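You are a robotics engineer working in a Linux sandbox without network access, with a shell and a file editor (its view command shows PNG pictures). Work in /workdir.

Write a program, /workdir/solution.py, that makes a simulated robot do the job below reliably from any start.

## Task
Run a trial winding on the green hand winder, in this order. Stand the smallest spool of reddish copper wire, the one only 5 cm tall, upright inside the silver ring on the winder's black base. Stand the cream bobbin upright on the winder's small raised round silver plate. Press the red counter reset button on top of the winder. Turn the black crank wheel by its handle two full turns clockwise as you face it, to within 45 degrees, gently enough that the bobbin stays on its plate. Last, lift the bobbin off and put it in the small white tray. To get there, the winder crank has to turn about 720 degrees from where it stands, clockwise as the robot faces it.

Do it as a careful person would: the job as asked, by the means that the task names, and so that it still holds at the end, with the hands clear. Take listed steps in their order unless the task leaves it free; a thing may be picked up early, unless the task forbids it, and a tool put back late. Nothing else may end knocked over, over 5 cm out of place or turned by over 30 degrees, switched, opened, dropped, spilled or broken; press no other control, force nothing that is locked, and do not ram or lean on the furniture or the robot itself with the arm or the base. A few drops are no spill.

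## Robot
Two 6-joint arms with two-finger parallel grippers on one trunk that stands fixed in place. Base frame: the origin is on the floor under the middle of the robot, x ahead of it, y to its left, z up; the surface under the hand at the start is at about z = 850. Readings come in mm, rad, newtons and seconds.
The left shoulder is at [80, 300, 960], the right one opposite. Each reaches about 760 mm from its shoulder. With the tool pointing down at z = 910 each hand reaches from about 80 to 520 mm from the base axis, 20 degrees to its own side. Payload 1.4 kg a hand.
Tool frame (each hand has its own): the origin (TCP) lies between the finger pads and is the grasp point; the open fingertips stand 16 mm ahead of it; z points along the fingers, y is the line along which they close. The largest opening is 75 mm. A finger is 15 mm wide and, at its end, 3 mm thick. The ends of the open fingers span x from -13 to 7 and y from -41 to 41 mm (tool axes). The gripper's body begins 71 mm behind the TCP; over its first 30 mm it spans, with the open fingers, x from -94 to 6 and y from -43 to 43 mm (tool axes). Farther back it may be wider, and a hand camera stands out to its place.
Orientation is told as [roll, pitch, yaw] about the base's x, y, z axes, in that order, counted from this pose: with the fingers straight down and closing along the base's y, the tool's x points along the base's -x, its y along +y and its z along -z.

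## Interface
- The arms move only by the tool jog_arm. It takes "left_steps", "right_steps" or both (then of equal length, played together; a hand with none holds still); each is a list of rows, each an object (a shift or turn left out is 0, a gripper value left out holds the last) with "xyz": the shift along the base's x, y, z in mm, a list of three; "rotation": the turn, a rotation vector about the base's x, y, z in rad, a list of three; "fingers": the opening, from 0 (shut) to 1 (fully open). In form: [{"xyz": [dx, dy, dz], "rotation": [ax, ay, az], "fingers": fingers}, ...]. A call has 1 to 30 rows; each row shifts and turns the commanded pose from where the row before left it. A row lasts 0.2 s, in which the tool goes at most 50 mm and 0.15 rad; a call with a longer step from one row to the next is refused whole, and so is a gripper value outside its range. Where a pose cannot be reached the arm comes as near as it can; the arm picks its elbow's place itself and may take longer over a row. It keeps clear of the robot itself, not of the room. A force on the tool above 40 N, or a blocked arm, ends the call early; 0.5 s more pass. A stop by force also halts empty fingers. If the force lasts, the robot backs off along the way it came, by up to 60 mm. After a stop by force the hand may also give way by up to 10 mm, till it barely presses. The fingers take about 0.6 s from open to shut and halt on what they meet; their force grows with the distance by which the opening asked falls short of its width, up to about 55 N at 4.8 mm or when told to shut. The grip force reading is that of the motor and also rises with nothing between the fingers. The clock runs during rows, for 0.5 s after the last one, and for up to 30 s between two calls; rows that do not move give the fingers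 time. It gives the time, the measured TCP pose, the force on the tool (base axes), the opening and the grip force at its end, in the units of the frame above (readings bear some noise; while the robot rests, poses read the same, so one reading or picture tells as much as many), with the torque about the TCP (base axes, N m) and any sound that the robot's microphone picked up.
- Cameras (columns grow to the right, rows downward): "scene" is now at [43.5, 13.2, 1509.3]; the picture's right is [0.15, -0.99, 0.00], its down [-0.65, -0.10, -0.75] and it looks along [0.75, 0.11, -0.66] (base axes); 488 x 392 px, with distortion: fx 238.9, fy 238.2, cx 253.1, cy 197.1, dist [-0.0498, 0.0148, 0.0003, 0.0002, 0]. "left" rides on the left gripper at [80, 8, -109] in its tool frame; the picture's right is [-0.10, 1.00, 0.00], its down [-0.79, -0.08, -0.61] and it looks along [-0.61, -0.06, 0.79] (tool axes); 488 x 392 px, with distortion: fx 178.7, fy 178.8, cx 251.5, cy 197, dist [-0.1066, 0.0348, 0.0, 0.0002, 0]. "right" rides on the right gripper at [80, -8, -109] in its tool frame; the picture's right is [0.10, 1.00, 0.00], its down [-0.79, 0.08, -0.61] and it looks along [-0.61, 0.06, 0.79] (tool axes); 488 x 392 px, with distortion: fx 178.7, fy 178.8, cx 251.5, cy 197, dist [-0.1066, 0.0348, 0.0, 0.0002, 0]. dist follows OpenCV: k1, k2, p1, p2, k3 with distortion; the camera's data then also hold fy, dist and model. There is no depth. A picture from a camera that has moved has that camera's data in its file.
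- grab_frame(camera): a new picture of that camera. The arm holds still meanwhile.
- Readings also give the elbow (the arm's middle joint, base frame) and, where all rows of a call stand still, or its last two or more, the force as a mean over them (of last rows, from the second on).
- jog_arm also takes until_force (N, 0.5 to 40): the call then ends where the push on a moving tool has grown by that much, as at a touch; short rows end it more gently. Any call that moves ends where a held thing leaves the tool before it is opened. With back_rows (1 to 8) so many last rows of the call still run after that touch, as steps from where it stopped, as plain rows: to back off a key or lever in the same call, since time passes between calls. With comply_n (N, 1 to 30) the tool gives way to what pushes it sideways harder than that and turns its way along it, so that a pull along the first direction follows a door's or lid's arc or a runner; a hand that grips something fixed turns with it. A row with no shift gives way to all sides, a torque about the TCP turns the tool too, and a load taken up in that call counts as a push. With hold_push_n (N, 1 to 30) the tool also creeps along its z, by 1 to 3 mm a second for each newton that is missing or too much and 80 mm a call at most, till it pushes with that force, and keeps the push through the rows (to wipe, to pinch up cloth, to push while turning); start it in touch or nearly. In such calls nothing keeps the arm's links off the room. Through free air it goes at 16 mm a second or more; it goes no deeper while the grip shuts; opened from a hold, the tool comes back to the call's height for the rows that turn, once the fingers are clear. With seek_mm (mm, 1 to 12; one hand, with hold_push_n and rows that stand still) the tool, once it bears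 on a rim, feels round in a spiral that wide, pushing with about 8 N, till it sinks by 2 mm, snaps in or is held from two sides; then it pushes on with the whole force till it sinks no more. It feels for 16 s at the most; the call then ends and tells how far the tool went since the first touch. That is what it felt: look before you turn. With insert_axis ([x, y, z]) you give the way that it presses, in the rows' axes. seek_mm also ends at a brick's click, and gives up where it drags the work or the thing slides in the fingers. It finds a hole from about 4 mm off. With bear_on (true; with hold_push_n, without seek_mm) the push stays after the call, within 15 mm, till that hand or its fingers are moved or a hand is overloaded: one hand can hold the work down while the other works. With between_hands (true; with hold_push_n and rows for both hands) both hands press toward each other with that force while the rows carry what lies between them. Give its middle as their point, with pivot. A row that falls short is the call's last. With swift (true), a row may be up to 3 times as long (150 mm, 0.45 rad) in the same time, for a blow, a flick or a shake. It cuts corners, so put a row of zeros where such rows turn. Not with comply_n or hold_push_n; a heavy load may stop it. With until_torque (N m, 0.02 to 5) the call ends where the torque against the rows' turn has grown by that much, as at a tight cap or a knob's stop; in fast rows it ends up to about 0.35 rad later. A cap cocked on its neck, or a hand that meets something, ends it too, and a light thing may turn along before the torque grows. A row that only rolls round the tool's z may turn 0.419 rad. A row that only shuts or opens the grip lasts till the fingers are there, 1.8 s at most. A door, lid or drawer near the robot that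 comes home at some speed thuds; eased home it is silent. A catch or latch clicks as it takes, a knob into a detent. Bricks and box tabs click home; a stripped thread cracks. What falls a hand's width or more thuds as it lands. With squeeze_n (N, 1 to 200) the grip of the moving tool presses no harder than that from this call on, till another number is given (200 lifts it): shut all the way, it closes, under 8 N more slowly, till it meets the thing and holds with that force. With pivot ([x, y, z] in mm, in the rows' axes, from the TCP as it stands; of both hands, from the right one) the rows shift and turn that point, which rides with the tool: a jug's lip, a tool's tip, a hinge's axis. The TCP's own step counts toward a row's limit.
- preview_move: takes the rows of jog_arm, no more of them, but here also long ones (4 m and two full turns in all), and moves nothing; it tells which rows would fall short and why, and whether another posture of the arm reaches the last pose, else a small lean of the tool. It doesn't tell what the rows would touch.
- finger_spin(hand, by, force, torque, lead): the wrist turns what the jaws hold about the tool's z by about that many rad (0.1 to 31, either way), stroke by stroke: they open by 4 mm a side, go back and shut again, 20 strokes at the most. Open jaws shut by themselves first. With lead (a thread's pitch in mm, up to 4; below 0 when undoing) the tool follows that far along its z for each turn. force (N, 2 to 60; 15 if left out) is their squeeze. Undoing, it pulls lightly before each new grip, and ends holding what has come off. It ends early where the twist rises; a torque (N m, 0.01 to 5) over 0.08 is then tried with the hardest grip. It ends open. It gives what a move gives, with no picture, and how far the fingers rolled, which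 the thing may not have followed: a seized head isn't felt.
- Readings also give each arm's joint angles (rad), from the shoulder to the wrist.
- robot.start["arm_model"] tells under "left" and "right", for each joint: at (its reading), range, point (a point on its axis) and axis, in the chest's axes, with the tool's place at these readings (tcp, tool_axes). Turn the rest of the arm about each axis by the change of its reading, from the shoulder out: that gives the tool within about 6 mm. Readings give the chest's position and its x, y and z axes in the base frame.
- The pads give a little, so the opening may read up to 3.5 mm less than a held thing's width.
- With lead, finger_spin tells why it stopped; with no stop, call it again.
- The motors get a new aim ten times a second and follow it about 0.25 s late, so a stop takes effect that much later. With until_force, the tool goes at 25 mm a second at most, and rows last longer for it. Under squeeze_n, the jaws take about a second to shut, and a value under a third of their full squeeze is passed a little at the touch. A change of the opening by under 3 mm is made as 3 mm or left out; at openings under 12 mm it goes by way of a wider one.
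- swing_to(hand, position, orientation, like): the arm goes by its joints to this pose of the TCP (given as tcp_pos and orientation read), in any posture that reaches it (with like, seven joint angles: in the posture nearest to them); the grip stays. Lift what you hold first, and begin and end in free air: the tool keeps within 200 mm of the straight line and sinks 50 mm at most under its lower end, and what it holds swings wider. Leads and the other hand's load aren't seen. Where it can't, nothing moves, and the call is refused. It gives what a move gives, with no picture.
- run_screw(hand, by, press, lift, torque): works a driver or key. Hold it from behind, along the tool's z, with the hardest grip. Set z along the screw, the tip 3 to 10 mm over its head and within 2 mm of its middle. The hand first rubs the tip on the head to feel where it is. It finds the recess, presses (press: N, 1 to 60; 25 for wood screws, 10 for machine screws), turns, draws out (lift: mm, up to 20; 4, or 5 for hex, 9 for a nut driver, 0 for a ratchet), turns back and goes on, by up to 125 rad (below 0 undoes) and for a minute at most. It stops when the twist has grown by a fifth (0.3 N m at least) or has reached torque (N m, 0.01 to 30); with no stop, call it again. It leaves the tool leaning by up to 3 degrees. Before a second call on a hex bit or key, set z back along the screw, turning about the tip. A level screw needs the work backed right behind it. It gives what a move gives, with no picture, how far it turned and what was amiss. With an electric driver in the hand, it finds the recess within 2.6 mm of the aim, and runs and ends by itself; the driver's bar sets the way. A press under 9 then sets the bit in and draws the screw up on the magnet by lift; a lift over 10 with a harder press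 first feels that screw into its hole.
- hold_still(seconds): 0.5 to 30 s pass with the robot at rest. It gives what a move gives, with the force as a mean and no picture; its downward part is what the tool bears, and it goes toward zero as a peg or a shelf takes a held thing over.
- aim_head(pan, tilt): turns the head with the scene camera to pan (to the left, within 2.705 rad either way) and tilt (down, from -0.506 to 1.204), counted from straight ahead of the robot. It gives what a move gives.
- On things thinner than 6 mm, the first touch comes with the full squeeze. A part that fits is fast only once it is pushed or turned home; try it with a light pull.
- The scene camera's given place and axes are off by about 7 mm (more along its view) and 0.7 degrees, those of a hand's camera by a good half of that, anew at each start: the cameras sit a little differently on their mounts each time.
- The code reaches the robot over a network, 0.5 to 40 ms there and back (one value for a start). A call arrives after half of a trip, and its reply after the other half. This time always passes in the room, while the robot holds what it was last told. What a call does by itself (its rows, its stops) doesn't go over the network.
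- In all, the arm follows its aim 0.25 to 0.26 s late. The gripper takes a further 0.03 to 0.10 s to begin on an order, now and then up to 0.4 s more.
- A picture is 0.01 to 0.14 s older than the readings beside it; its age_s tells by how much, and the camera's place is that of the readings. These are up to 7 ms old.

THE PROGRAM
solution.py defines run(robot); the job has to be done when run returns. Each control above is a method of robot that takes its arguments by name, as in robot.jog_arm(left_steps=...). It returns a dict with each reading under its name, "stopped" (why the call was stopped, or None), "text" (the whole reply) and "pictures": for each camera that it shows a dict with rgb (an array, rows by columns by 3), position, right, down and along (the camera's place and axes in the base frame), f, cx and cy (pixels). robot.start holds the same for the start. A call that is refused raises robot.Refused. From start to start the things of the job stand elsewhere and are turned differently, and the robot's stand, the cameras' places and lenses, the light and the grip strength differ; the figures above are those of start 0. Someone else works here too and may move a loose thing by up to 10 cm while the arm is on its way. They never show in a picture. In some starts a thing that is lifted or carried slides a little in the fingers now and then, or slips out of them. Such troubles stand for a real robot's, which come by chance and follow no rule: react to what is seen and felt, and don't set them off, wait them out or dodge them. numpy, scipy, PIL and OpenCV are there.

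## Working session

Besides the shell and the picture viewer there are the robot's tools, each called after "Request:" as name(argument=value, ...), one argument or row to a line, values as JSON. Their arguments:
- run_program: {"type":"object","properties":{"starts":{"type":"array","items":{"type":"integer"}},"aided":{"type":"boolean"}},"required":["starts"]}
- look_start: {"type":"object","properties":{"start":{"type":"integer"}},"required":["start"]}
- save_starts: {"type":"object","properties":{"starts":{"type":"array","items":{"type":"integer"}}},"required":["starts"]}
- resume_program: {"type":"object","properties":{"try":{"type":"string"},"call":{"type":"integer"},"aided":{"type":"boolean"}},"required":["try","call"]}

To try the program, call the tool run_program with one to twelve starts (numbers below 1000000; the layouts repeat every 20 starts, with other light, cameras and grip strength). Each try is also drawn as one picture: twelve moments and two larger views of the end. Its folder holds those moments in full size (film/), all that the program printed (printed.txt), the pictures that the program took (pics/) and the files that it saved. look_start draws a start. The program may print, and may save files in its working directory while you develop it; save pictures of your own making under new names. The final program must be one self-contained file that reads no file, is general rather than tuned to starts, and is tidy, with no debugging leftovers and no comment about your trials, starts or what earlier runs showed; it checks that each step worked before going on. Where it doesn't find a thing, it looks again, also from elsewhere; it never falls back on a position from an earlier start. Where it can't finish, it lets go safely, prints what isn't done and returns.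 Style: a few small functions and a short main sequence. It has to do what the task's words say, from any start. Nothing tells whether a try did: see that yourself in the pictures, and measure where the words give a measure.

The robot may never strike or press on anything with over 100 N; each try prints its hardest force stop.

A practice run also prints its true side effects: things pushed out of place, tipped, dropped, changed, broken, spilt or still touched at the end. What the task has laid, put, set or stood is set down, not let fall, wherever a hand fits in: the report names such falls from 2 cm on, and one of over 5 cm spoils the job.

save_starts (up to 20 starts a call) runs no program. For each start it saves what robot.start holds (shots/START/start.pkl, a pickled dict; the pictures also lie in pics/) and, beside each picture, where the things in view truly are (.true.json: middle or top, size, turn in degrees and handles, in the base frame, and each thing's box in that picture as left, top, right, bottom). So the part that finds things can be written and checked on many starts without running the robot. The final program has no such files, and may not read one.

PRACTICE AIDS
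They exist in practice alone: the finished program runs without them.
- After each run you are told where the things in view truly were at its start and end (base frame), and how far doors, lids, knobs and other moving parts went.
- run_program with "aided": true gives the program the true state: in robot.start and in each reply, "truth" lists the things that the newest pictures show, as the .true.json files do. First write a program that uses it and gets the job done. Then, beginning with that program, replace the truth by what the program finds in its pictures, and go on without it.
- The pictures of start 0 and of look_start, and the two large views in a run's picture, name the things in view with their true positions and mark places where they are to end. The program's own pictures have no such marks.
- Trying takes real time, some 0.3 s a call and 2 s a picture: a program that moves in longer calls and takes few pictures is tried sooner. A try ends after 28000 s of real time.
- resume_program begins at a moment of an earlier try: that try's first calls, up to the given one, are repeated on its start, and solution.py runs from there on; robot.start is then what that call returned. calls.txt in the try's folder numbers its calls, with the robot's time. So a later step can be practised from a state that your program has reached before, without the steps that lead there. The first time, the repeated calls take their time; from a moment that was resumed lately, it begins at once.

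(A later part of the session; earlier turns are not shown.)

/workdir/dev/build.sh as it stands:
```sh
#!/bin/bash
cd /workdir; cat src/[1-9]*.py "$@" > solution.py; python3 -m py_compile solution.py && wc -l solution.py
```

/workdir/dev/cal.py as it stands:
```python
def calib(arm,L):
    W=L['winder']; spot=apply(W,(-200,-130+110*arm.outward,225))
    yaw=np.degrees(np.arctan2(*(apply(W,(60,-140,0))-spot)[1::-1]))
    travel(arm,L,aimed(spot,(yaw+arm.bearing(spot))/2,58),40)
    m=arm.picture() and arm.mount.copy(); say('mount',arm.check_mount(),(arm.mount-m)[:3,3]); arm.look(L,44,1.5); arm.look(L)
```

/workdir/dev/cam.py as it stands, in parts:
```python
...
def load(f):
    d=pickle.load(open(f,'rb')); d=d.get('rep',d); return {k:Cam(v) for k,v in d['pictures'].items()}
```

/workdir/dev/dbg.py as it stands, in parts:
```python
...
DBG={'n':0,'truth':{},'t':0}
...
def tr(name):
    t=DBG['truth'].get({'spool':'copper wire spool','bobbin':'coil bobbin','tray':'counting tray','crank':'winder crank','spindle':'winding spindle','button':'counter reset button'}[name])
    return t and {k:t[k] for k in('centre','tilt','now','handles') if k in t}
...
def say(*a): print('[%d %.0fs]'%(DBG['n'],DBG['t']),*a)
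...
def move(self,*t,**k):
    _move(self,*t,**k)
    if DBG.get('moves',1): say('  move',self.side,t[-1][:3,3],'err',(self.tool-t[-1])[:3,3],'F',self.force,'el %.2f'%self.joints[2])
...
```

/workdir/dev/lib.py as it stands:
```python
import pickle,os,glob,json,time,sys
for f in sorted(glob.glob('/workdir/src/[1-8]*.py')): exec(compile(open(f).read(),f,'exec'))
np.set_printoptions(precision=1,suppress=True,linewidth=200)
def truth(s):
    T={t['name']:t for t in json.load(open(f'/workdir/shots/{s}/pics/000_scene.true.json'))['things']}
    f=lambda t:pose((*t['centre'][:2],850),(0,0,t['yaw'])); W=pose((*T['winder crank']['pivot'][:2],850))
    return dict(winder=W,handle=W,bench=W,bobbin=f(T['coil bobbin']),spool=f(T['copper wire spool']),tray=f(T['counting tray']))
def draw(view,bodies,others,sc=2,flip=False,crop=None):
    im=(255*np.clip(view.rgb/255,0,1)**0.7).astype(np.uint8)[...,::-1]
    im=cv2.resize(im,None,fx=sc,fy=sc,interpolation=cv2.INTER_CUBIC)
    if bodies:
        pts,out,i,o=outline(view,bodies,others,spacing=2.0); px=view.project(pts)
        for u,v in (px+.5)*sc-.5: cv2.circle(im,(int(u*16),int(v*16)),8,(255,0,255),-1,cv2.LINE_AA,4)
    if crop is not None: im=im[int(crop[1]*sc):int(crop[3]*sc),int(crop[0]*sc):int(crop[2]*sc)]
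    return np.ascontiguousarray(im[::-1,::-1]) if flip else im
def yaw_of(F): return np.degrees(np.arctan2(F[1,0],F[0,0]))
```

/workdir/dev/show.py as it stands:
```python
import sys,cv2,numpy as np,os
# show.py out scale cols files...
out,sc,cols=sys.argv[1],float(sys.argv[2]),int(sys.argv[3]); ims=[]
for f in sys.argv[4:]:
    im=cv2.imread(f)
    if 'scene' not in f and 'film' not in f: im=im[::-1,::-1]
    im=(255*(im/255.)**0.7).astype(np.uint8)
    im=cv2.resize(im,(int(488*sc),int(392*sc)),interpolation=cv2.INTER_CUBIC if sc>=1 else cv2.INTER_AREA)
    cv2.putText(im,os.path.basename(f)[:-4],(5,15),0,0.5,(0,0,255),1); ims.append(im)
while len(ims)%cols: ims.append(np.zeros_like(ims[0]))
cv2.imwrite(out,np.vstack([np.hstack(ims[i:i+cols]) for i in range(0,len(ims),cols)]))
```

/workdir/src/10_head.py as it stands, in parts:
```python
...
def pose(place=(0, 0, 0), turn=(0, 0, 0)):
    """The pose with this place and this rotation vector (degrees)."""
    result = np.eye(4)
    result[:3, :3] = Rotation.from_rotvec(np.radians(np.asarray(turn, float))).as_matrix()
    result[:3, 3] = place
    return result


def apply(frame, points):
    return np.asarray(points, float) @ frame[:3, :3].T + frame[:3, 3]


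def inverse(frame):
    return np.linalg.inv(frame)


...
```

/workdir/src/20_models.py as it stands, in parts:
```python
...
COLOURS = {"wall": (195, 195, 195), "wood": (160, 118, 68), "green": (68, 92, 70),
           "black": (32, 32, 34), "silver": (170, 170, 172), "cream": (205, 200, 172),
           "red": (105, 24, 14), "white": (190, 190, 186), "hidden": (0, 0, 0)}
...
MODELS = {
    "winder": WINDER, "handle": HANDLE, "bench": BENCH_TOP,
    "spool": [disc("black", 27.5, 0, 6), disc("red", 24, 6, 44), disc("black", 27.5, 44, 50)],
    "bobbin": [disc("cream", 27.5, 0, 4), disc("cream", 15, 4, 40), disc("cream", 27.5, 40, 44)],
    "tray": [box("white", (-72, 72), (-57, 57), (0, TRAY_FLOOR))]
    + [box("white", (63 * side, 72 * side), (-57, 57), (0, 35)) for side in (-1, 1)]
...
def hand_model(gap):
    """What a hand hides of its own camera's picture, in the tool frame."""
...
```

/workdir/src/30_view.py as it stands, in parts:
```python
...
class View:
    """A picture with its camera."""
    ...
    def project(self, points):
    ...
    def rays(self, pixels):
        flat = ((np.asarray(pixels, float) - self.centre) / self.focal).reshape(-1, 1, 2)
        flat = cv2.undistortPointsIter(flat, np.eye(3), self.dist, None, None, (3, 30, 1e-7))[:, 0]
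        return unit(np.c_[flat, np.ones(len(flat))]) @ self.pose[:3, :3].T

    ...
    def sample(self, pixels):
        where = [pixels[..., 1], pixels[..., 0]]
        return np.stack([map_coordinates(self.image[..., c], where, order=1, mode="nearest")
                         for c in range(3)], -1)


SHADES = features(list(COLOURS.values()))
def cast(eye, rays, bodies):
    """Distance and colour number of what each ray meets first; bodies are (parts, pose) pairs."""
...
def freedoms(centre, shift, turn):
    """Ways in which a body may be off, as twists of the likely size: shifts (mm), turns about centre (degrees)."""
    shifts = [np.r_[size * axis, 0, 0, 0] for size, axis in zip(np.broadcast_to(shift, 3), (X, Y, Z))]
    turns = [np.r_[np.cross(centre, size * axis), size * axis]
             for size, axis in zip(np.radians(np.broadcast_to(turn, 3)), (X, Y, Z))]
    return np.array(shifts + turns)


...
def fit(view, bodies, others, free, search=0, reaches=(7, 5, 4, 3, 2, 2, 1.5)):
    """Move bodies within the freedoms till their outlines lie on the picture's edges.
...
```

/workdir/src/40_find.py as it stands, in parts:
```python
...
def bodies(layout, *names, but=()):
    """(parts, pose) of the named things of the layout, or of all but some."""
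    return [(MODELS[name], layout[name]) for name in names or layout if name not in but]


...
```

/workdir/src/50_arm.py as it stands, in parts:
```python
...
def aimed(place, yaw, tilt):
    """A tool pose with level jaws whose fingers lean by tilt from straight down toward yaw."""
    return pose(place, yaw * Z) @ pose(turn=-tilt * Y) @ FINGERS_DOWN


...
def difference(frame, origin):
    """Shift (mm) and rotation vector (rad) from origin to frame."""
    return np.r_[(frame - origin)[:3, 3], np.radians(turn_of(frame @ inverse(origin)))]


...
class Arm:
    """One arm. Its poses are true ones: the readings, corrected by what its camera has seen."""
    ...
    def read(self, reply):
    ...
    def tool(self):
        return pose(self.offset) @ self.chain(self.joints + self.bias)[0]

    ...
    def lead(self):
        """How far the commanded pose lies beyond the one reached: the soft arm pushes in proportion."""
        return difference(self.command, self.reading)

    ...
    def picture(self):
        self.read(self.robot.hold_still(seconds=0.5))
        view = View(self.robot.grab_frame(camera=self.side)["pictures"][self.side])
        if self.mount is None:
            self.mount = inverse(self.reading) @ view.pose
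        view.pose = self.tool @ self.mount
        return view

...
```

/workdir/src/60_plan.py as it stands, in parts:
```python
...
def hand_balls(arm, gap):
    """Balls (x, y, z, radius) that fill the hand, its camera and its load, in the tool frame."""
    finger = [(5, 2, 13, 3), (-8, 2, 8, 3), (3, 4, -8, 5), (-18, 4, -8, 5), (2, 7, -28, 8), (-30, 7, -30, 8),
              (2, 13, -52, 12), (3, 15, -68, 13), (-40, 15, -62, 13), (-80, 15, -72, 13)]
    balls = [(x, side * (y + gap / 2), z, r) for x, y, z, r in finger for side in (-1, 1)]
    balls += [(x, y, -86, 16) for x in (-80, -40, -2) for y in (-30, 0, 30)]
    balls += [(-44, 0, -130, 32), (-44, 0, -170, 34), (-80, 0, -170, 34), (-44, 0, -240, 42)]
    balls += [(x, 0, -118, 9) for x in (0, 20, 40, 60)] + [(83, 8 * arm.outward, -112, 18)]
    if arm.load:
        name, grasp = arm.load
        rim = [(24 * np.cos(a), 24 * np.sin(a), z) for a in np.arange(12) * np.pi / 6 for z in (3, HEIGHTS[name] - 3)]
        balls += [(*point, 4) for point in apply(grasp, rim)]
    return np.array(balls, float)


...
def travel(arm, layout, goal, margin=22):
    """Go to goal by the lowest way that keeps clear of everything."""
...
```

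Request:
run_program(
  starts=[1,9,13],
  aided=true,
)

```text
start 1: the program ran to its end; ended at 203 s after 126 calls; force stops 0; side effects: none; picture: runs/010_start1/film.png
truly, at the start (base frame, mm): copper wire spool middle [523.0, -299.0, 875.0], turned 26.0 degrees; spool stand top [690.0, -285.0, 862.0], turned -90.0 degrees; coil bobbin middle [501.0, -165.0, 872.0], turned 121.0 degrees; winder plate top [680.0, -120.0, 912.0], turned -90.0 degrees; counter reset button middle [650.0, -5.0, 1047.0], slid to -0.0 (shut 0.0, open 4.0); winder crank middle [572.0, 44.0, 945.0], turned to 0.0 degrees (shut 0.0, open 360.0); counting tray middle [349.0, -147.0, 867.0], turned 93.0 degrees; winding card middle [460.0, 360.0, 850.0], its own corners [[350.0, 426.0, 850.0], [360.0, 279.0, 850.0], [570.0, 294.0, 850.0], [560.0, 441.0, 850.0]], 100% lying open; damp stator middle [500.0, -812.0, 886.0], turned -90.0 degrees; bobbins drawer middle [499.0, -800.0, 708.0], slid to 0.0 (shut 0.0, open 390.0); wedges drawer middle [499.0, -800.0, 573.0], slid to 0.0 (shut 0.0, open 390.0); stator middle [500.0, -962.0, 886.0], turned -90.0 degrees
truly, at the end (base frame, mm): copper wire spool middle [523.0, -299.0, 875.0], turned 26.0 degrees; spool stand top [690.0, -285.0, 862.0], turned -90.0 degrees; coil bobbin middle [501.0, -165.0, 872.0], turned 121.0 degrees; winder plate top [680.0, -120.0, 912.0], turned -55.0 degrees; counter reset button middle [650.0, -5.0, 1047.0], slid to -0.0 (shut 0.0, open 4.0); winder crank middle [572.0, 44.0, 945.0], turned to 724.4 degrees (shut 0.0, open 360.0); counting tray middle [349.0, -147.0, 867.0], turned 93.0 degrees; winding spindle middle [680.0, -120.0, 908.0], turned to 5795.4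 degrees (shut 0.0, open 360.0); winding card middle [460.0, 360.0, 850.0], its own corners [[350.0, 426.0, 850.0], [360.0, 279.0, 850.0], [570.0, 294.0, 850.0], [560.0, 441.0, 850.0]], 100% lying open; damp stator middle [500.0, -812.0, 886.0], turned -90.0 degrees
truly, parts that move: counter reset button slides from 0 (shut) to 4 (open) mm: -0 at the start, -0 to -0 on the way, -0 at the end; winder crank turns from 0 (shut) to 360 (open) degrees: 0 at the start, -0.1 to 724.4 on the way, 724.4 at the end; bobbins drawer slides from 0 (shut) to 390 (open) mm: 0 at the start, 0 to 0 on the way, 0 at the end; wedges drawer slides from 0 (shut) to 390 (open) mm: 0 at the start, 0 to 0 on the way, 0 at the end; winding spindle turns from 0 (shut) to 360 (open) degrees: 0 at the start, -1.1 to 5795.4 on the way, 5795.4 at the end
61s]    angle 119 e [-5.8 -0.1 -2.4] [ 1.2  1.1 -0.4] [-7.2  6.5  0.6] gap 18.0
[44 64s] end est 119.4 true 117.0 lead [-0.7 -0.6 -0.4] held [ 0.2 -2.6 -3.7]
[46 70s] regrip prior 119.4 est 120.4 gap 18.8
[47 73s]    angle 180 e [ 0.5 -5.3  6. ] [ 0.5 -0.6 -0.7] [-5.8  5.5 -3.8] gap 18.8
[51 76s] end est 179.8 true 176.7 lead [-1.  -1.8  0.2] held [ 0.8 -3.9 -2.3]
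[56 82s] look left 0.39 tool [524.8 104.1 942.6] [  0.8  56.  -50.4] corr [-2.1  0.3  0.1] [-0.3  0.1  0.1]
[57 84s] regrip prior 179.8 est 176.8 gap 18.8
[58 88s]    angle 234 e [ 0.1 -8.5  1.1] [-0.1 -0.5 -1.5] [-5.6  5.6 -3. ] gap 18.6
[62 91s] end est 233.2 true 237.1 lead [-1.7 -0.7 -0.6] held [-1.2 -3.3 -0.5]
[65 96s] look left 0.45 tool [526.8  82.6 988.6] [  0.1  56.2 -49.6] corr [-0.1  0.5 -0.7] [ 0.1  0.2 -0.3]
[66 98s] regrip prior 233.2 est 234.2 gap 18.0
[67 104s]    angle 300 e [-0.2 -2.5 -9.1] [ 1.5  0.6 -0.1] [-8.3  7.2 -5. ] gap 18.0
[71 106s] end est 298.5 true 303.0 lead [-0.1 -1.4  0.6] held [-1.8 -4.5 -2.2]
[74 114s] regrip prior 298.5 est 296.5 gap 18.6
[75 119s]    angle 362 e [ 1.6 -4.8 10.2] [-0.1 -1.7 -0.5] [-9.8  8.8 -0.2] gap 18.6
[79 122s] end est 363.0 true 367.8 lead [-0.6 -0.5  2.1] held [-2.9 -3.  -0.2]
[82 130s] regrip prior 363.0 est 366.0 gap 18.8
[83 133s]    angle 422 e [  1.9  -0.4 -12. ] [ 1.2  0.1 -0.3] [-6.2  4.2  0.1] gap 18.8
[87 136s] end est 421.1 true 419.3 lead [-0.1  0.2 -1.5] held [-2.4 -2.4  0.1]
[90 142s] regrip prior 421.1 est 421.1 gap 18.0
[91 146s]    angle 479 e [ 2.5 -3.6  7.3] [ 0.8 -0.9 -0. ] [-9.4  7.6  0. ] gap 18.0
[95 148s] end est 479.9 true 476.9 lead [-0.9 -1.6  0.7] held [-5.4 -4.4 -4. ]
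[97 153s] regrip prior 479.9 est 481.9 gap 18.6
[98 157s]    angle 538 e [ 2.9 -5.   7.7] [ 0.5 -1.  -0.4] [-3.2  4.4 -1.3] gap 18.6
[102 160s] end est 537.7 true 535.5 lead [-0.3 -0.5  0.4] held [-3.5 -3.2 -1.9]
[104 165s] regrip prior 537.7 est 532.7 gap 18.6
[105 170s]    angle 597 e [ 4.4 -4.6  5.4] [ 0.3 -1.  -0.3] [-4.3  4.7 -1.1] gap 18.6
[109 172s] end est 596.7 true 602.0 lead [-0.3 -0.7  0.3] held [-5.6 -3.8 -2.7]
[111 179s] regrip prior 596.7 est 597.7 gap 18.3
[112 184s]    angle 658 e [ 3.2 -3.5 -9.2] [0.9 0.5 0.4] [-10.4   9.5  -3.3] gap 18.0
[116 187s] end est 657.3 true 661.1 lead [ 1.6 -1.7  4.4] held [-9.3 -3.9 -3.7]
[121 196s] regrip prior 657.3 est 656.3 gap 18.6
[122 201s]    angle 720 e [-4.5 -4.7  1.4] [ 0.7 -0.1 -0.3] [-1.9  4.5  0.1] gap 18.6
[126 203s] end est 720.3 true 724.4 lead [-1.2 -1.3  0. ] held [ 0.6 -4.  -1.4]

start 9: the program crashed; ended at 38 s after 26 calls; force stops 1, the hardest at 41 N; side effects: winder crank is still touched; picture: runs/010_start9/film.png
truly, at the start (base frame, mm): copper wire spool middle [451.0, -171.0, 875.0], turned 79.0 degrees; spool stand top [740.0, -185.0, 862.0], turned -90.0 degrees; coil bobbin middle [451.0, -88.0, 872.0], turned 148.0 degrees; winder plate top [730.0, -20.0, 912.0], turned -90.0 degrees; winder crank middle [622.0, 144.0, 945.0], turned to 0.0 degrees (shut 0.0, open 360.0); counting tray middle [446.0, 55.0, 867.0], turned 101.0 degrees; winding card middle [510.0, 460.0, 850.0], its own corners [[400.0, 526.0, 850.0], [410.0, 379.0, 850.0], [620.0, 394.0, 850.0], [610.0, 541.0, 850.0]], 100% lying open; damp stator middle [550.0, -663.0, 886.0], turned -90.0 degrees; winding spindle middle [730.0, -20.0, 908.0], turned to 0.0 degrees (shut 0.0, open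 360.0)
truly, at the end (base frame, mm): copper wire spool middle [451.0, -171.0, 875.0], turned 79.0 degrees; spool stand top [740.0, -185.0, 862.0], turned -90.0 degrees; coil bobbin middle [451.0, -88.0, 872.0], turned 148.0 degrees; winder plate top [730.0, -20.0, 912.0], turned 41.0 degrees; winder crank middle [622.0, 145.0, 948.0], turned to -28.7 degrees (shut 0.0, open 360.0); counting tray middle [446.0, 55.0, 867.0], turned 101.0 degrees; winding spindle middle [730.0, -20.0, 908.0], turned to -229.4 degrees (shut 0.0, open 360.0); damp stator middle [550.0, -663.0, 886.0], turned -90.0 degrees; winding card middle [510.0, 460.0, 850.0], its own corners [[400.0, 526.0, 850.0], [410.0, 379.0, 850.0], [620.0, 394.0, 850.0], [610.0, 541.0, 850.0]], 100% lying open; stator middle [550.0, -813.0, 886.0], turned -90.0 degrees; bobbins drawer middle [549.0, -700.0, 708.0], slid to 0.0 (shut 0.0, open 390.0)
truly, parts that move: winder crank turns from 0 (shut) to 360 (open) degrees: 0 at the start, -28.7 to 0 on the way, -28.7 at the end; winding spindle turns from 0 (shut) to 360 (open) degrees: 0 at the start, -229.4 to 0 on the way, -229.4 at the end; bobbins drawer slides from 0 (shut) to 390 (open) mm: 0 at the start, 0 to 0 on the way, 0 at the end; counter reset button slides from 0 (shut) to 4 (open) mm: -0 at the start, -0 to -0 on the way, -0 at the end
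[7 16s] mount True [ 7.6  1.9 -4.6]
[9 18s] look left 0.31 tool [ 446.4  138.6 1066.9] [-24.3  55.1   3.8] corr [-2.2  7.3 -7.2] [ 4.9  0.7 -0.3]
[11 19s] look left 0.35 tool [ 446.8  138.2 1066.8] [-24.2  55.2   3.8] corr [ 0.4 -0.4 -0.2] [-0.  -0.   0.1]
[11 19s] tilt 38 first -50
[15 25s] look left 0.34 tool [550.7  99.4 990.4] [-1.1 38.6  0. ] corr [ 0.5 -5.9  0.8] [ 0.2 -0.1 -0.7]
[18 28s] look left 0.35 tool [574.6  93.  963.9] [ 0.2 38.3 -0.1] corr [-0.7 -1.3  0.5] [0.1 0.2 0.2]
   [26] STOP stopped in row 1 (left hand): the force on the tool passed its limit at 41 N (the readings are from after the stop); the commanded pose is now the measured one
Traceback (most recent call last):
  File "solution.py", line 788, in run
    a.settle(G(angle,first),within=(3,3,3),step=20)
    ~~~~~~~~^^^^^^^^^^^^^^^^^^^^^^^^^^^^^^^^^^^^^^^
  File "solution.py", line 587, in settle
    self.move(target, step=step)
    ~~~~~~~~~^^^^^^^^^^^^^^^^^^^
  File "solution.py", line 754, in move
    _move(self,*t,**k)
    ~~~~~^^^^^^^^^^^^^
  File "solution.py", line 580, in move
    raise Trouble(stopped)
<run_path>.Trouble: stopped in row 1 (left hand): the force on the tool passed its limit at 41 N (the readings are from after the stop); the commanded pose is now the measured one

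start 13: the program ran to its end; ended at 182 s after 120 calls; force stops 0; side effects: none; picture: runs/010_start13/film.png
truly, at the start (base frame, mm): copper wire spool middle [506.0, -305.0, 875.0], turned -116.0 degrees; spool stand top [690.0, -85.0, 862.0], turned -90.0 degrees; coil bobbin middle [469.0, 7.0, 872.0], turned 112.0 degrees; winder plate top [680.0, 80.0, 912.0], turned -90.0 degrees; winder crank middle [572.0, 244.0, 945.0], turned to 0.0 degrees (shut 0.0, open 360.0); counting tray middle [441.0, -128.0, 867.0], turned 178.0 degrees; bobbins drawer middle [499.0, -600.0, 708.0], slid to 0.0 (shut 0.0, open 390.0); damp stator middle [500.0, -729.0, 886.0], turned -90.0 degrees; winding card middle [460.0, 560.0, 850.0], its own corners [[350.0, 626.0, 850.0], [360.0, 479.0, 850.0], [570.0, 494.0, 850.0], [560.0, 641.0, 850.0]], 100% lying open; winding spindle middle [680.0, 80.0, 908.0], turned to 0.0 degrees (shut 0.0, open 360.0); wedges drawer middle [499.0, -600.0, 573.0], slid to 0.0 (shut 0.0, open 390.0); stator middle [500.0, -879.0, 886.0], turned -90.0 degrees
truly, at the end (base frame, mm): copper wire spool middle [506.0, -305.0, 875.0], turned -116.0 degrees; spool stand top [690.0, -85.0, 862.0], turned -90.0 degrees; coil bobbin middle [469.0, 7.0, 872.0], turned 112.0 degrees; winder plate top [680.0, 80.0, 912.0], turned -108.0 degrees; winder crank middle [572.0, 244.0, 945.0], turned to 717.8 degrees (shut 0.0, open 360.0); counting tray middle [441.0, -128.0, 867.0], turned 178.0 degrees; winding spindle middle [680.0, 80.0, 908.0], turned to 5742.4 degrees (shut 0.0, open 360.0); damp stator middle [500.0, -729.0, 886.0], turned -90.0 degrees; bobbins drawer middle [499.0, -600.0, 708.0], slid to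 0.0 (shut 0.0, open 390.0); stator middle [500.0, -879.0, 886.0], turned -90.0 degrees
truly, parts that move: winder crank turns from 0 (shut) to 360 (open) degrees: 0 at the start, 0 to 717.8 on the way, 717.8 at the end; bobbins drawer slides from 0 (shut) to 390 (open) mm: 0 at the start, 0 to 0 on the way, 0 at the end; winding spindle turns from 0 (shut) to 360 (open) degrees: 0 at the start, 0 to 5742.5 on the way, 5742.4 at the end; wedges drawer slides from 0 (shut) to 390 (open) mm: 0 at the start, 0 to 0 on the way, 0 at the end; counter reset button slides from 0 (shut) to 4 (open) mm: -0 at the start, -0 to -0 on the way, -0 at the end
7
[34 51s]    angle 121 e [-3.   1.1 -0.7] [1.2 0.9 0.1] [-1.1  3.   1. ] gap 18.7
[38 54s] end est 121.1 true 118.0 lead [-0.7 -0.1 -0.3] held [ 0.2 -2.8 -4.1]
[40 59s] regrip prior 121.1 est 121.1 gap 18.4
[41 63s]    angle 176 e [ 7.7 -6.6 10.7] [ 1.1 -1.6 -1.1] [-2.7  2.3 -3.6] gap 18.0
[45 66s] end est 176.3 true 173.6 lead [-0.1 -1.5  0.3] held [-4.7 -4.7 -1.4]
[49 72s] look left 0.39 tool [528.7 303.2 939.7] [ -0.2  48.2 -30.4] corr [ 0.9  0.4 -0.5] [-0.2  0.2 -0.3]
[50 73s] regrip prior 176.3 est 174.3 gap 18.7
[51 77s]    angle 236 e [-3.2 -6.3 -1.3] [ 0.1  0.7 -0.5] [ 5.3  4.1 -1.6] gap 18.7
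[55 80s] end est 235.4 true 239.1 lead [-0.5 -0.5  0.3] held [ 0.3 -3.7 -4.2]
[58 85s] look left 0.47 tool [525.2 279.7 985.9] [  0.1  47.5 -29.8] corr [-0.3 -1.7  0. ] [ 0.   0.1 -0.3]
[59 87s] regrip prior 235.4 est 236.4 gap 18.7
[60 91s]    angle 296 e [ 4.1 -5.7  5.9] [ 0.6 -1.5 -0.6] [-4.4  5.1 -2.4] gap 18.4
[64 93s] end est 295.0 true 299.1 lead [-0.1 -1.   0.4] held [-5.6 -2.9 -4.9]
[68 101s] regrip prior 295.0 est 298.0 gap 18.4
[69 104s]    angle 356 e [  1.4   0.3 -15.3] [-0.2  0.9  0.1] [-5.5  3.5  1.1] gap 18.0
[73 108s] end est 354.9 true 357.4 lead [ 0.1 -0.2 -0.6] held [ 0.3 -2.6 -0.4]
[76 114s] regrip prior 354.9 est 357.9 gap 18.7
[77 118s]    angle 421 e [ 5.2 -4.2  8.6] [ 0.8 -1.3 -0.4] [-1.6  2.   1.2] gap 18.4
[81 120s] end est 422.3 true 419.3 lead [ 1.6 -1.8  3.6] held [-7.  -1.2 -3.9]
[84 126s] regrip prior 422.3 est 420.3 gap 19.0
[85 130s]    angle 480 e [ -3.8  -2.4 -12.8] [ 1.2  1.3 -0.1] [-4.9  3.5  1.8] gap 19.0
[89 133s] end est 482.4 true 478.8 lead [-0.2 -2.1 -1.2] held [-0.5 -3.8 -3.1]
[92 139s] regrip prior 482.4 est 481.4 gap 18.4
[93 142s]    angle 537 e [ 3.7 -1.2  7.8] [ 1.2 -1.   0.3] [-2.6  2.2 -0.5] gap 18.4
[97 145s] end est 536.6 true 535.1 lead [ 0.6 -1.5  1.4] held [-1.1 -2.6 -2.6]
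[100 151s] regrip prior 536.6 est 537.6 gap 18.7
[101 155s]    angle 598 e [-3.7 -4.8 -3. ] [0.2 0.8 0. ] [-2.9  4.4 -2.9] gap 18.7
[105 158s] end est 596.8 true 597.5 lead [-0.5 -1.9 -0.1] held [ 0.8 -3.5 -3. ]
[107 163s] regrip prior 596.8 est 596.8 gap 18.7
[108 167s]    angle 657 e [ 3.6 -4.8  5.7] [ 1.  -1.2 -0.6] [-3.1  3.5 -1.1] gap 18.7
[112 170s] end est 656.7 true 660.2 lead [ 0.  -0.5  0.7] held [-4.4 -2.6 -3.9]
[115 176s] regrip prior 656.7 est 659.7 gap 18.4
[116 179s]    angle 717 e [-4.8  1.1 -6.7] [-0.1  0.7  0.6] [-5.3  4.8  0. ] gap 18.4
[120 182s] end est 716.0 true 717.8 lead [-0.2 -0.2 -0.5] held [ 0.5 -2.2 -2.9]
```

```bash
cd /workdir
cat runs/010_start9/calls.txt | tail -9; ls runs/010_start9 runs/010_start9/film runs/010_start9/pics
```

```text
18 28.4 s grab_frame
19 29.8 s jog_arm
20 30.6 s jog_arm
21 31.3 s jog_arm
22 34.5 s jog_arm
23 35.5 s jog_arm
24 36.2 s jog_arm
25 37.0 s jog_arm
26 37.9 s jog_arm
runs/010_start9:
calls.txt
film
film.png
look009.pkl
look011.pkl
look015.pkl
look018.pkl
pics
printed.txt
solution.py

runs/010_start9/film:
00_0s.png
01_9s.png
02_9s.png
03_15s.png
04_15s.png
05_24s.png
06_24s.png
07_30s.png
08_30s.png
09_35s.png
10_35s.png
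11_38s.png

runs/010_start9/pics:
000_left.json
000_left.png
000_right.json
000_right.png
000_scene.json
000_scene.png
007_left.json
007_left.png
009_left.json
009_left.png
011_left.json
011_left.png
013_left.json
013_left.png
018_left.json
018_left.png
021_left.json
021_left.png
```

View /workdir/runs/010_start9/film.png

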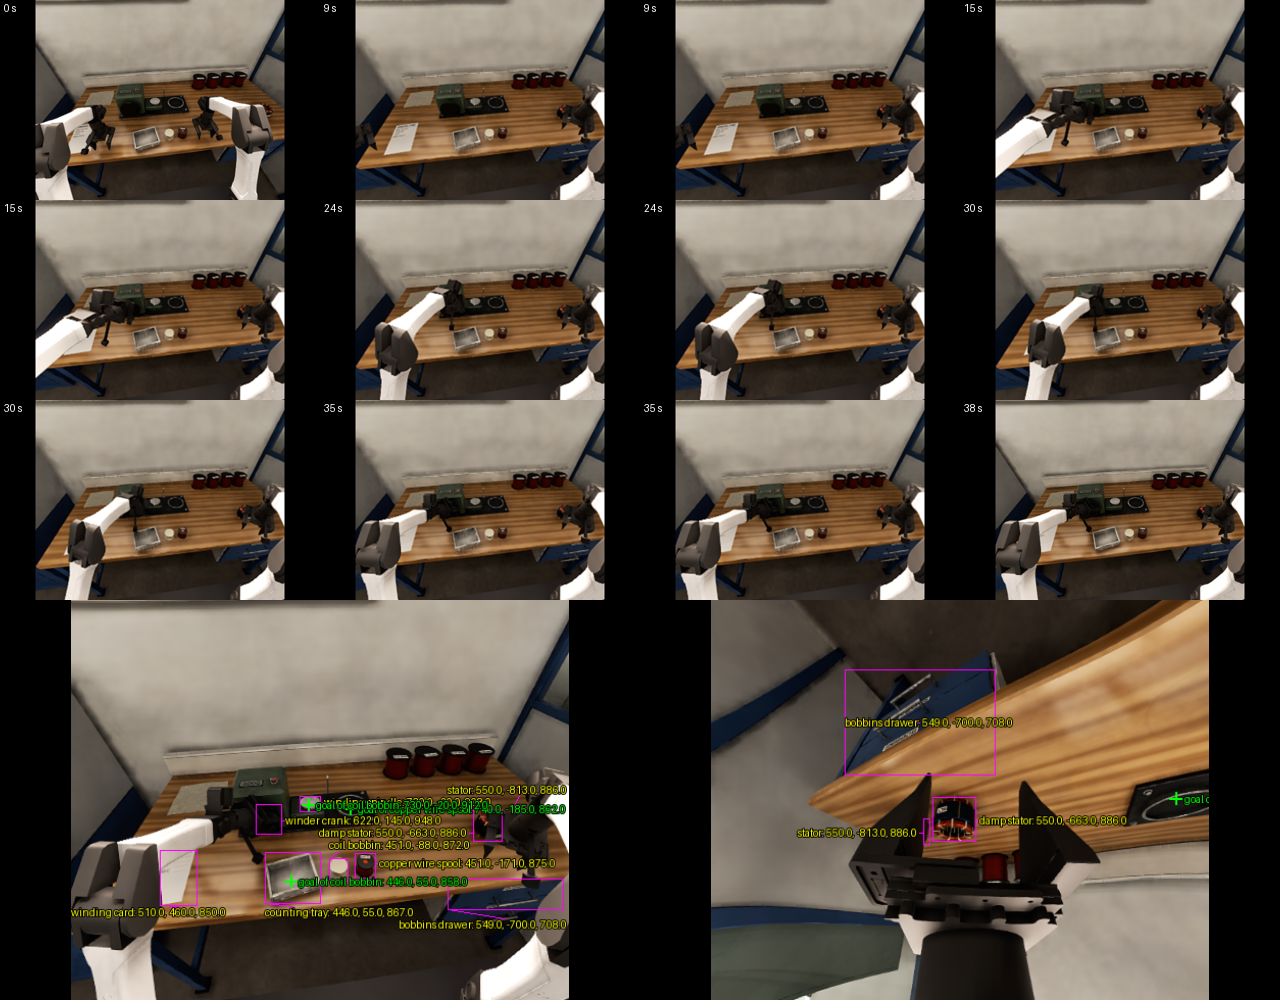

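```bash
cd /workdir; python3 - <<'E'
s=open('dev/e6.py').read()
i=s.index("    angle=0\n")
s=s[:i]+'''    b=A['right']; travel(b,L,aimed(apply(W,(-50,-170,150)),75,65),30)
    def shot(tag):
        a.picture(); p=DBG['pic']; robot.grab_frame(camera='right'); q=DBG['pic']
        say(tag,'tool',a.tool[:3,3],'err',difference(a.tool,T)[:3],np.degrees(difference(a.tool,T)[3:]),'F',a.force,'lead',a.lead[:3],'crank',tr('crank')['now'],'q',(a.joints*1000).round())
        cv2.imwrite('side_%s.png'%tag,q['rgb'][...,::-1]); cv2.imwrite('own_%s.png'%tag,p['rgb'][...,::-1])
    T=G(0,0); shot('0')
    for r in (-20,-35,-50):
        T=G(0,r); a.move(T,step=20); shot(str(-r))
    a.move(T,step=20); shot('51')
'''
open('dev/e7.py','w').write(s)
E
dev/build.sh dev/dbg.py dev/cal.py dev/e7.py
```

```text
794 solution.py
```

Request:
run_program(
  starts=[9],
  aided=true,
)

```text
start 9: the program ran to its end; ended at 53 s after 44 calls; force stops 0; side effects: winder crank is still touched; picture: runs/011_start9/film.png
truly, at the start (base frame, mm): copper wire spool middle [451.0, -171.0, 875.0], turned 79.0 degrees; spool stand top [740.0, -185.0, 862.0], turned -90.0 degrees; coil bobbin middle [451.0, -88.0, 872.0], turned 148.0 degrees; winder plate top [730.0, -20.0, 912.0], turned -90.0 degrees; winder crank middle [622.0, 144.0, 945.0], turned to 0.0 degrees (shut 0.0, open 360.0); counting tray middle [446.0, 55.0, 867.0], turned 101.0 degrees; winding card middle [510.0, 460.0, 850.0], its own corners [[400.0, 526.0, 850.0], [410.0, 379.0, 850.0], [620.0, 394.0, 850.0], [610.0, 541.0, 850.0]], 100% lying open; damp stator middle [550.0, -663.0, 886.0], turned -90.0 degrees; winding spindle middle [730.0, -20.0, 908.0], turned to 0.0 degrees (shut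 0.0, open 360.0)
truly, at the end (base frame, mm): copper wire spool middle [451.0, -171.0, 875.0], turned 79.0 degrees; spool stand top [740.0, -185.0, 862.0], turned -90.0 degrees; coil bobbin middle [451.0, -88.0, 872.0], turned 148.0 degrees; winder plate top [730.0, -20.0, 912.0], turned 24.0 degrees; winder crank middle [622.0, 145.0, 948.0], turned to -30.8 degrees (shut 0.0, open 360.0); counting tray middle [446.0, 55.0, 867.0], turned 101.0 degrees; winding spindle middle [730.0, -20.0, 908.0], turned to -246.2 degrees (shut 0.0, open 360.0); winding card middle [510.0, 460.0, 850.0], its own corners [[400.0, 526.0, 850.0], [410.0, 379.0, 850.0], [620.0, 394.0, 850.0], [610.0, 541.0, 850.0]], 100% lying open
truly, parts that move: winder crank turns from 0 (shut) to 360 (open) degrees: 0 at the start, -30.8 to 0 on the way, -30.8 at the end; winding spindle turns from 0 (shut) to 360 (open) degrees: 0 at the start, -246.2 to 0 on the way, -246.2 at the end; bobbins drawer slides from 0 (shut) to 390 (open) mm: 0 at the start, 0 to 0 on the way, 0 at the end; counter reset button slides from 0 (shut) to 4 (open) mm: -0 at the start, -0 to -0 on the way, -0 at the end
[7 16s] mount True [ 7.6  1.9 -4.6]
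[9 18s] look left 0.31 tool [ 446.4  138.6 1066.9] [-24.3  55.1   3.8] corr [-2.2  7.3 -7.2] [ 4.9  0.7 -0.3]
[11 19s] look left 0.35 tool [ 446.7  138.2 1066.8] [-24.2  55.2   3.8] corr [ 0.3 -0.4 -0.1] [-0.  -0.   0.1]
[11 19s] tilt 38 first -50
[15 25s] look left 0.33 tool [550.5  98.3 990.4] [-1.2 38.6  0.1] corr [ 0.2 -6.1  0.8] [ 0.3 -0.2 -0.7]
[18 28s] look left 0.36 tool [575.   93.2 963.9] [ 0.2 38.  -0.1] corr [-0.6 -1.1  0.6] [0.  0.3 0.2]
[28 43s] 0 tool [576.1  93.3 947.9] err [ 0.1 -1.7  5.9] [-0.3 -0.3 -0. ] F [-4.3  2.4 -1.7] lead [ 0.8 -0.9 -1.8] crank 0.0 q [ 410.  703. 1098.  665. 1780.  404.]
[32 46s] 20 tool [576.1  96.2 939.8] err [ 0.1  2.2 -2.4] [0.4 0.1 0. ] F [ 3.8 -2.   0.2] lead [1.3 0.2 8.4] crank 0.0 q [ 301.  599. 1354.  411. 1466.  520.]
[36 48s] 35 tool [576.6  87.7 956. ] err [ 0.6 -5.6 13.5] [-0.3 -1.3 -0.4] F [ 1.8 -1.6  3. ] lead [ 0.7  5.8 -5.2] crank -0.7 q [ 239.  541. 1492.  208. 1234.  654.]
[40 51s] 50 tool [577.1  99.9 958.4] err [ 1.1  7.2 15.3] [-0.9 -0.3  0.8] F [-11.    3.2   9.4] lead [ -0.7  -1.4 -32. ] crank -30.8 q [ 148.  530. 1643.  -44. 1008.  837.]
[44 53s] 51 tool [578.1  99.  956.8] err [ 2.1  6.3 13.7] [-0.8 -1.1  1. ] F [-15.7   6.8  13.1] lead [ -3.2 -10.2 -46.3] crank -30.8 q [ 151.  531. 1656.  -71. 1015.  838.]
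```

```bash
cd /workdir/runs/011_start9; python3 ../../dev/show.py ../../dev/a.png 1.0 3 side_0.png side_35.png side_50.png own_0.png own_35.png own_50.png
```

```text
(no output)
```

View /workdir/dev/a.png

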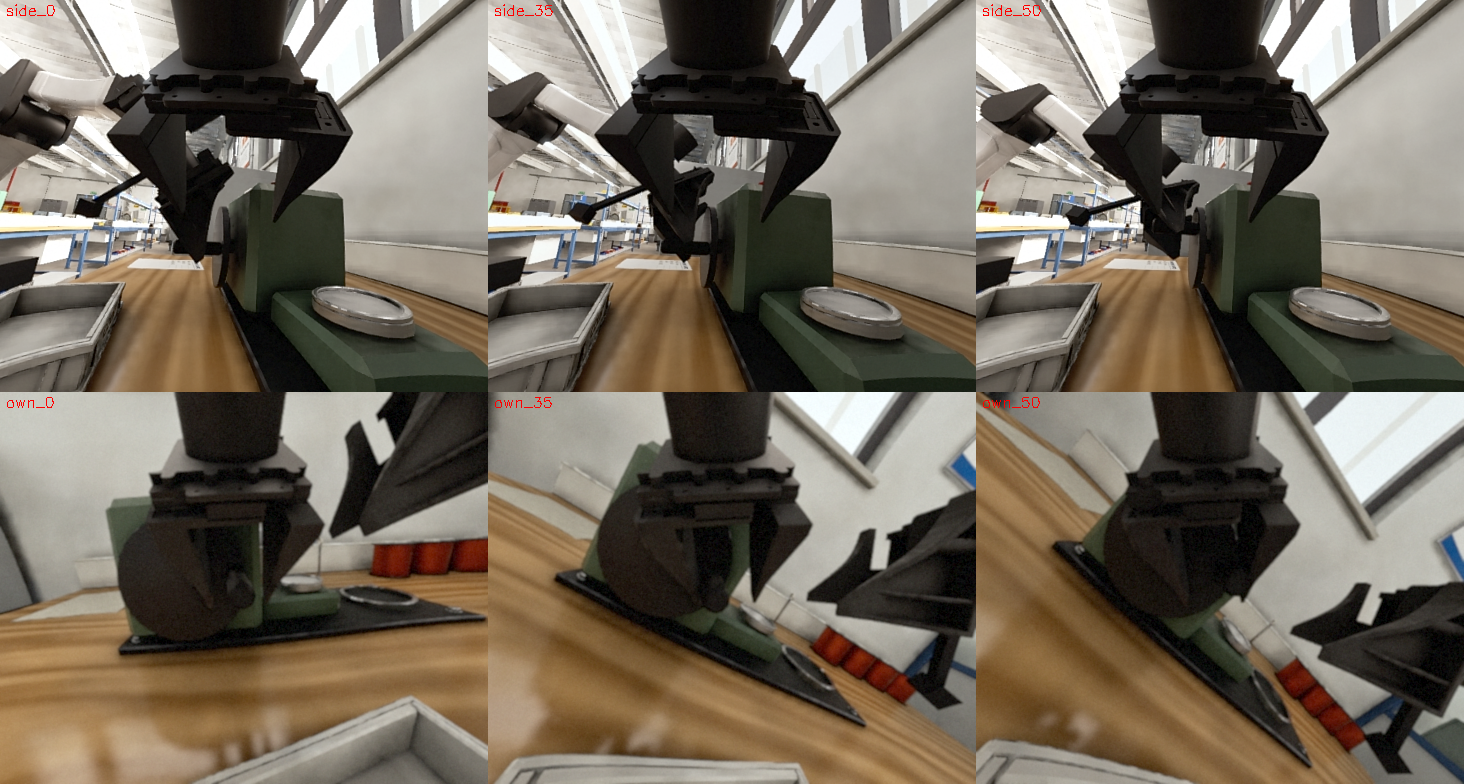

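```bash
cd /workdir; ls runs/011_start9/pics | grep right.png | tr '\n' ' '; cat > dev/v3.py <<'E'
exec(open('/workdir/dev/lib.py').read())
class R: pass
r=R(); r.start=pickle.load(open('/workdir/shots/9/start.pkl','rb')); L=truth(9); a=Arm(r,'left')
fs=sorted(glob.glob('/workdir/runs/011_start9/pics/*right.png'))[1:]
ims=[]
for f,(pl,roll) in zip([fs[0],fs[3]],[((576.1,93.3,947.9),0),((577.1,99.9,958.4),-51)]):
    p=json.load(open(f[:-3]+'json')); p['rgb']=cv2.imread(f)[...,::-1]; v=View(p)
    for s in (40,12,0):
        M,sc,l=fit(v,bodies(L,'winder','tray'),bodies(L,'bench'),freedoms(v.eye,12,3),s); v.pose=inverse(M)@v.pose
    print(sc,v.eye)
    T=pose(pl,roll*X)@aimed((0,0,0),0,38)
    S=5; im=draw(v,bodies(L,'winder'),[],S)
    im=(255*(im/255.)**0.7).astype(np.uint8)
    for x,y,z,rad in hand_balls(a,45):
        c=apply(T,(x,y,z)); u=(v.project(c)+.5)*S; cv2.circle(im,(int(u[0]),int(u[1])),int(S*rad*v.focal[0]/np.linalg.norm(c-v.eye)),(0,255,255),1)
    ims.append(im[::-1,::-1][110*S:290*S,110*S:270*S])
cv2.imwrite('/workdir/dev/a.png',np.hstack(ims))
E
python3 dev/v3.py
```

```text
000_right.png 033_right.png 038_right.png 042_right.png 047_right.png 051_right.png 0.31144098303653195 [ 579.1 -158.5  973.6]
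0.311332524363108 [ 578.8 -157.6  973.9]
```

View /workdir/dev/a.png

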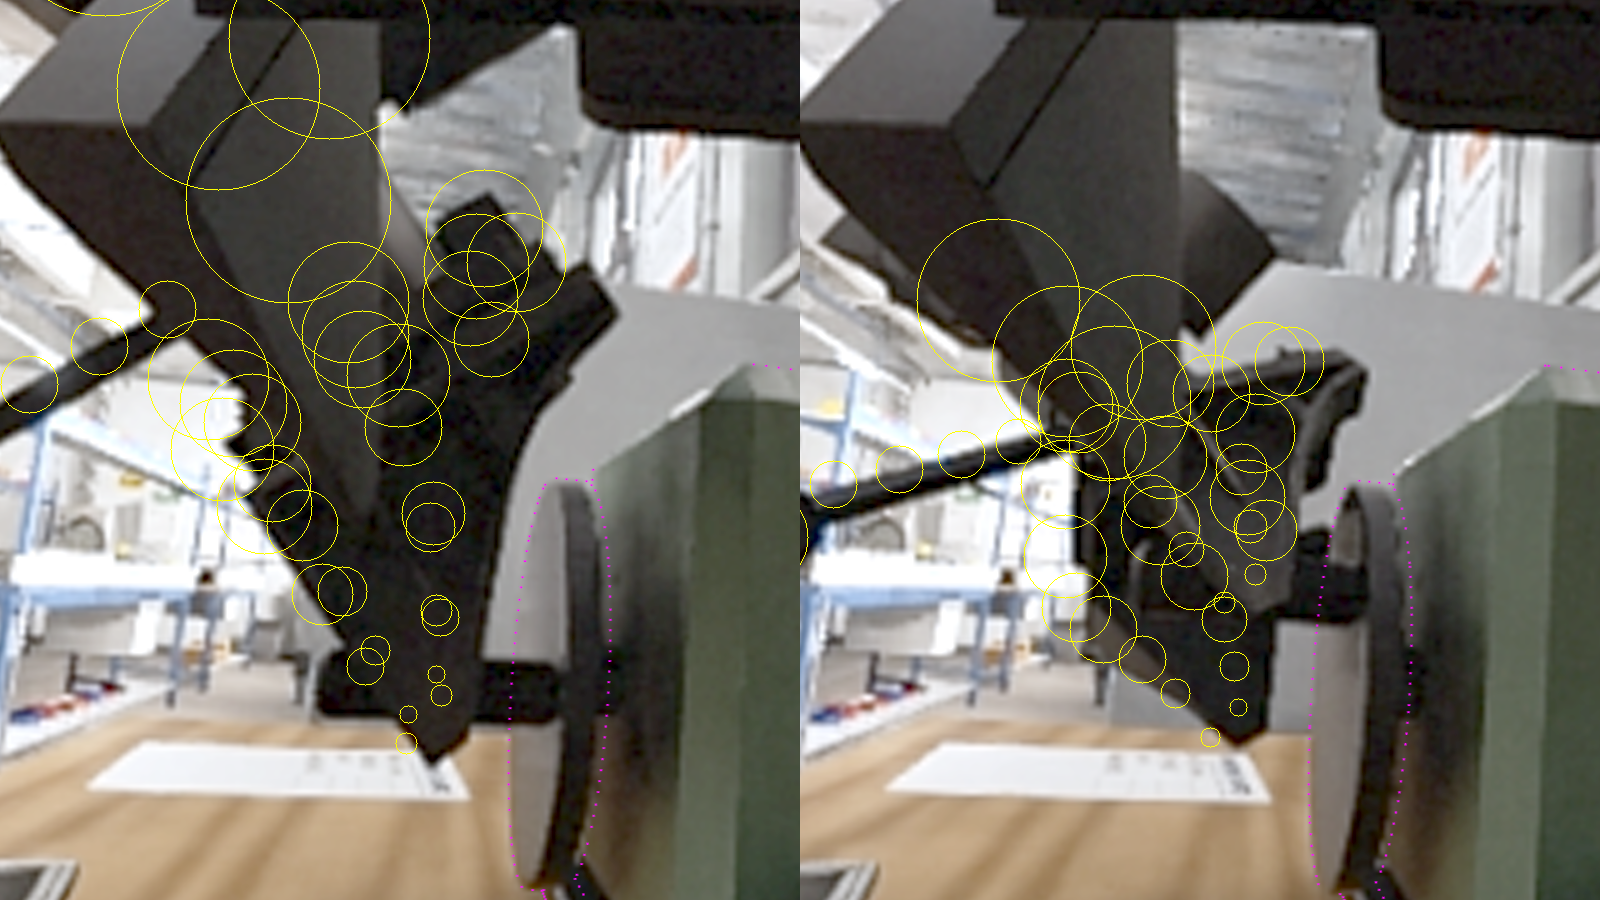

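```bash
cd /workdir
python3 - <<'E'
s=open('src/60_plan.py').read()
s=s.replace("(-40, 15, -62, 13), (-80, 15, -72, 13)]","(-50, 12, -54, 12), (-84, 13, -65, 13)]")
s=s.replace("finger = [(5, 2, 13, 3), (-8, 2, 8, 3),","finger = [(5, 2, 13, 3), (-10, 2, 10, 3),")
s=s.replace("(-80, 0, -170, 34)","(-85, 0, -160, 36)")
open('src/60_plan.py','w').write(s)
E
cat > dev/v4.py <<'E'
exec(open('/workdir/dev/lib.py').read())
names=list(COLOURS); print('prior',{n:SHADES[i].round().tolist() for i,n in enumerate(names)})
for f in sorted(glob.glob('/workdir/runs/006*/look*.pkl'))[1::3]+sorted(glob.glob('/workdir/runs/010*/look0[01]*.pkl'))[1::2]+sorted(glob.glob('/workdir/runs/008*/look0[01]*.pkl'))[1::2]:
    d=pickle.load(open(f,'rb')); v=View(d['pic']); v.pose=d['pose']; L=d['layout']
    held=[(MODELS[d['load'][0]],d['tool']@d['load'][1])] if d['load'] else []
    px=np.stack(np.meshgrid(np.arange(4,484,5.),np.arange(4,388,5.)),-1).reshape(-1,2)
    _,c=cast(v.eye,v.rays(px),bodies(L)+held+[(hand_model(d['gap']),d['tool'])]); s=v.sample(px)
    print(f[14:-4],' '.join('%s %s'%(n[:3],np.median(s[c==i],0).round().astype(int)) for i,n in enumerate(names[:-1]) if (c==i).sum()>8))
E
python3 dev/v4.py
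```

```text
prior {'wall': [195.0, 0.0, 0.0], 'wood': [115.0, 84.0, 142.0], 'green': [77.0, -48.0, 20.0], 'black': [33.0, 0.0, -4.0], 'silver': [171.0, 0.0, -4.0], 'cream': [192.0, 10.0, 61.0], 'red': [48.0, 162.0, 101.0], 'white': [189.0, 0.0, 8.0], 'hidden': [0.0, 0.0, 0.0]}
006_start2/look007 wal [260   0   0] woo [192 112 182] gre [ 65 -24  14] bla [41 -3 -5] sil [178   0  -2] cre [243  24  67]
006_start2/look015 wal [244  -3  -3] woo [151 104 160] gre [ 54 -21   6] bla [43  1  3] sil [122   1   3] cre [163  25  62]
006_start2/look021 wal [275   0   0] woo [152  91 134] gre [ 57 -27   4] bla [ 43  -7 -14] sil [121  -7   0] cre [170  15  45]
006_start2/look031 wal [272   0   0] woo [171  92 137] gre [ 60 -25   6] bla [56 -4 -5] sil [169   4   0] cre [148  16  46]
006_start2/look038 wal [269   0   0] woo [176  89 137] gre [ 58 -24   7] bla [24 -5 -4] sil [172   2  -2] cre [107  13  38]
010_start1/look012 wal [155  -1   0] woo [102  75 115] gre [ 45 -21  12] bla [9 3 4] sil [91  0  0] cre [127  19  49] red [ 24 107  64] whi [149   6   9]
010_start13/look009 wal [175  -1  -1] woo [ 96  77 114] gre [ 46 -15  16] bla [9 7 8] sil [84  6  8] cre [139  20  54] red [ 29 121  75] whi [101  10  15]
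010_start13/look015 wal [180  -1   2] woo [103  77 120] gre [ 37 -12  16] bla [15  7  7] sil [102   5   9] cre [119  19  51]
010_start9/look009 wal [153   2   2] woo [75 67 97] gre [ 37 -12  16] bla [9 4 5] sil [78  9  7] cre [106  18  50] red [21 75 51] whi [108   7   8]
010_start9/look015 wal [163  -1   3] woo [ 95  77 115] gre [ 32 -12  16] bla [11  4  6] sil [86  4  6] whi [103   5  10]
008_start0/look011 wal [157  -3  -2] woo [ 90  65 100] gre [ 42 -21   7] bla [8 1 1] sil [88 -2 -3] cre [131  17  46] red [18 89 53] whi [128   5   8]
```

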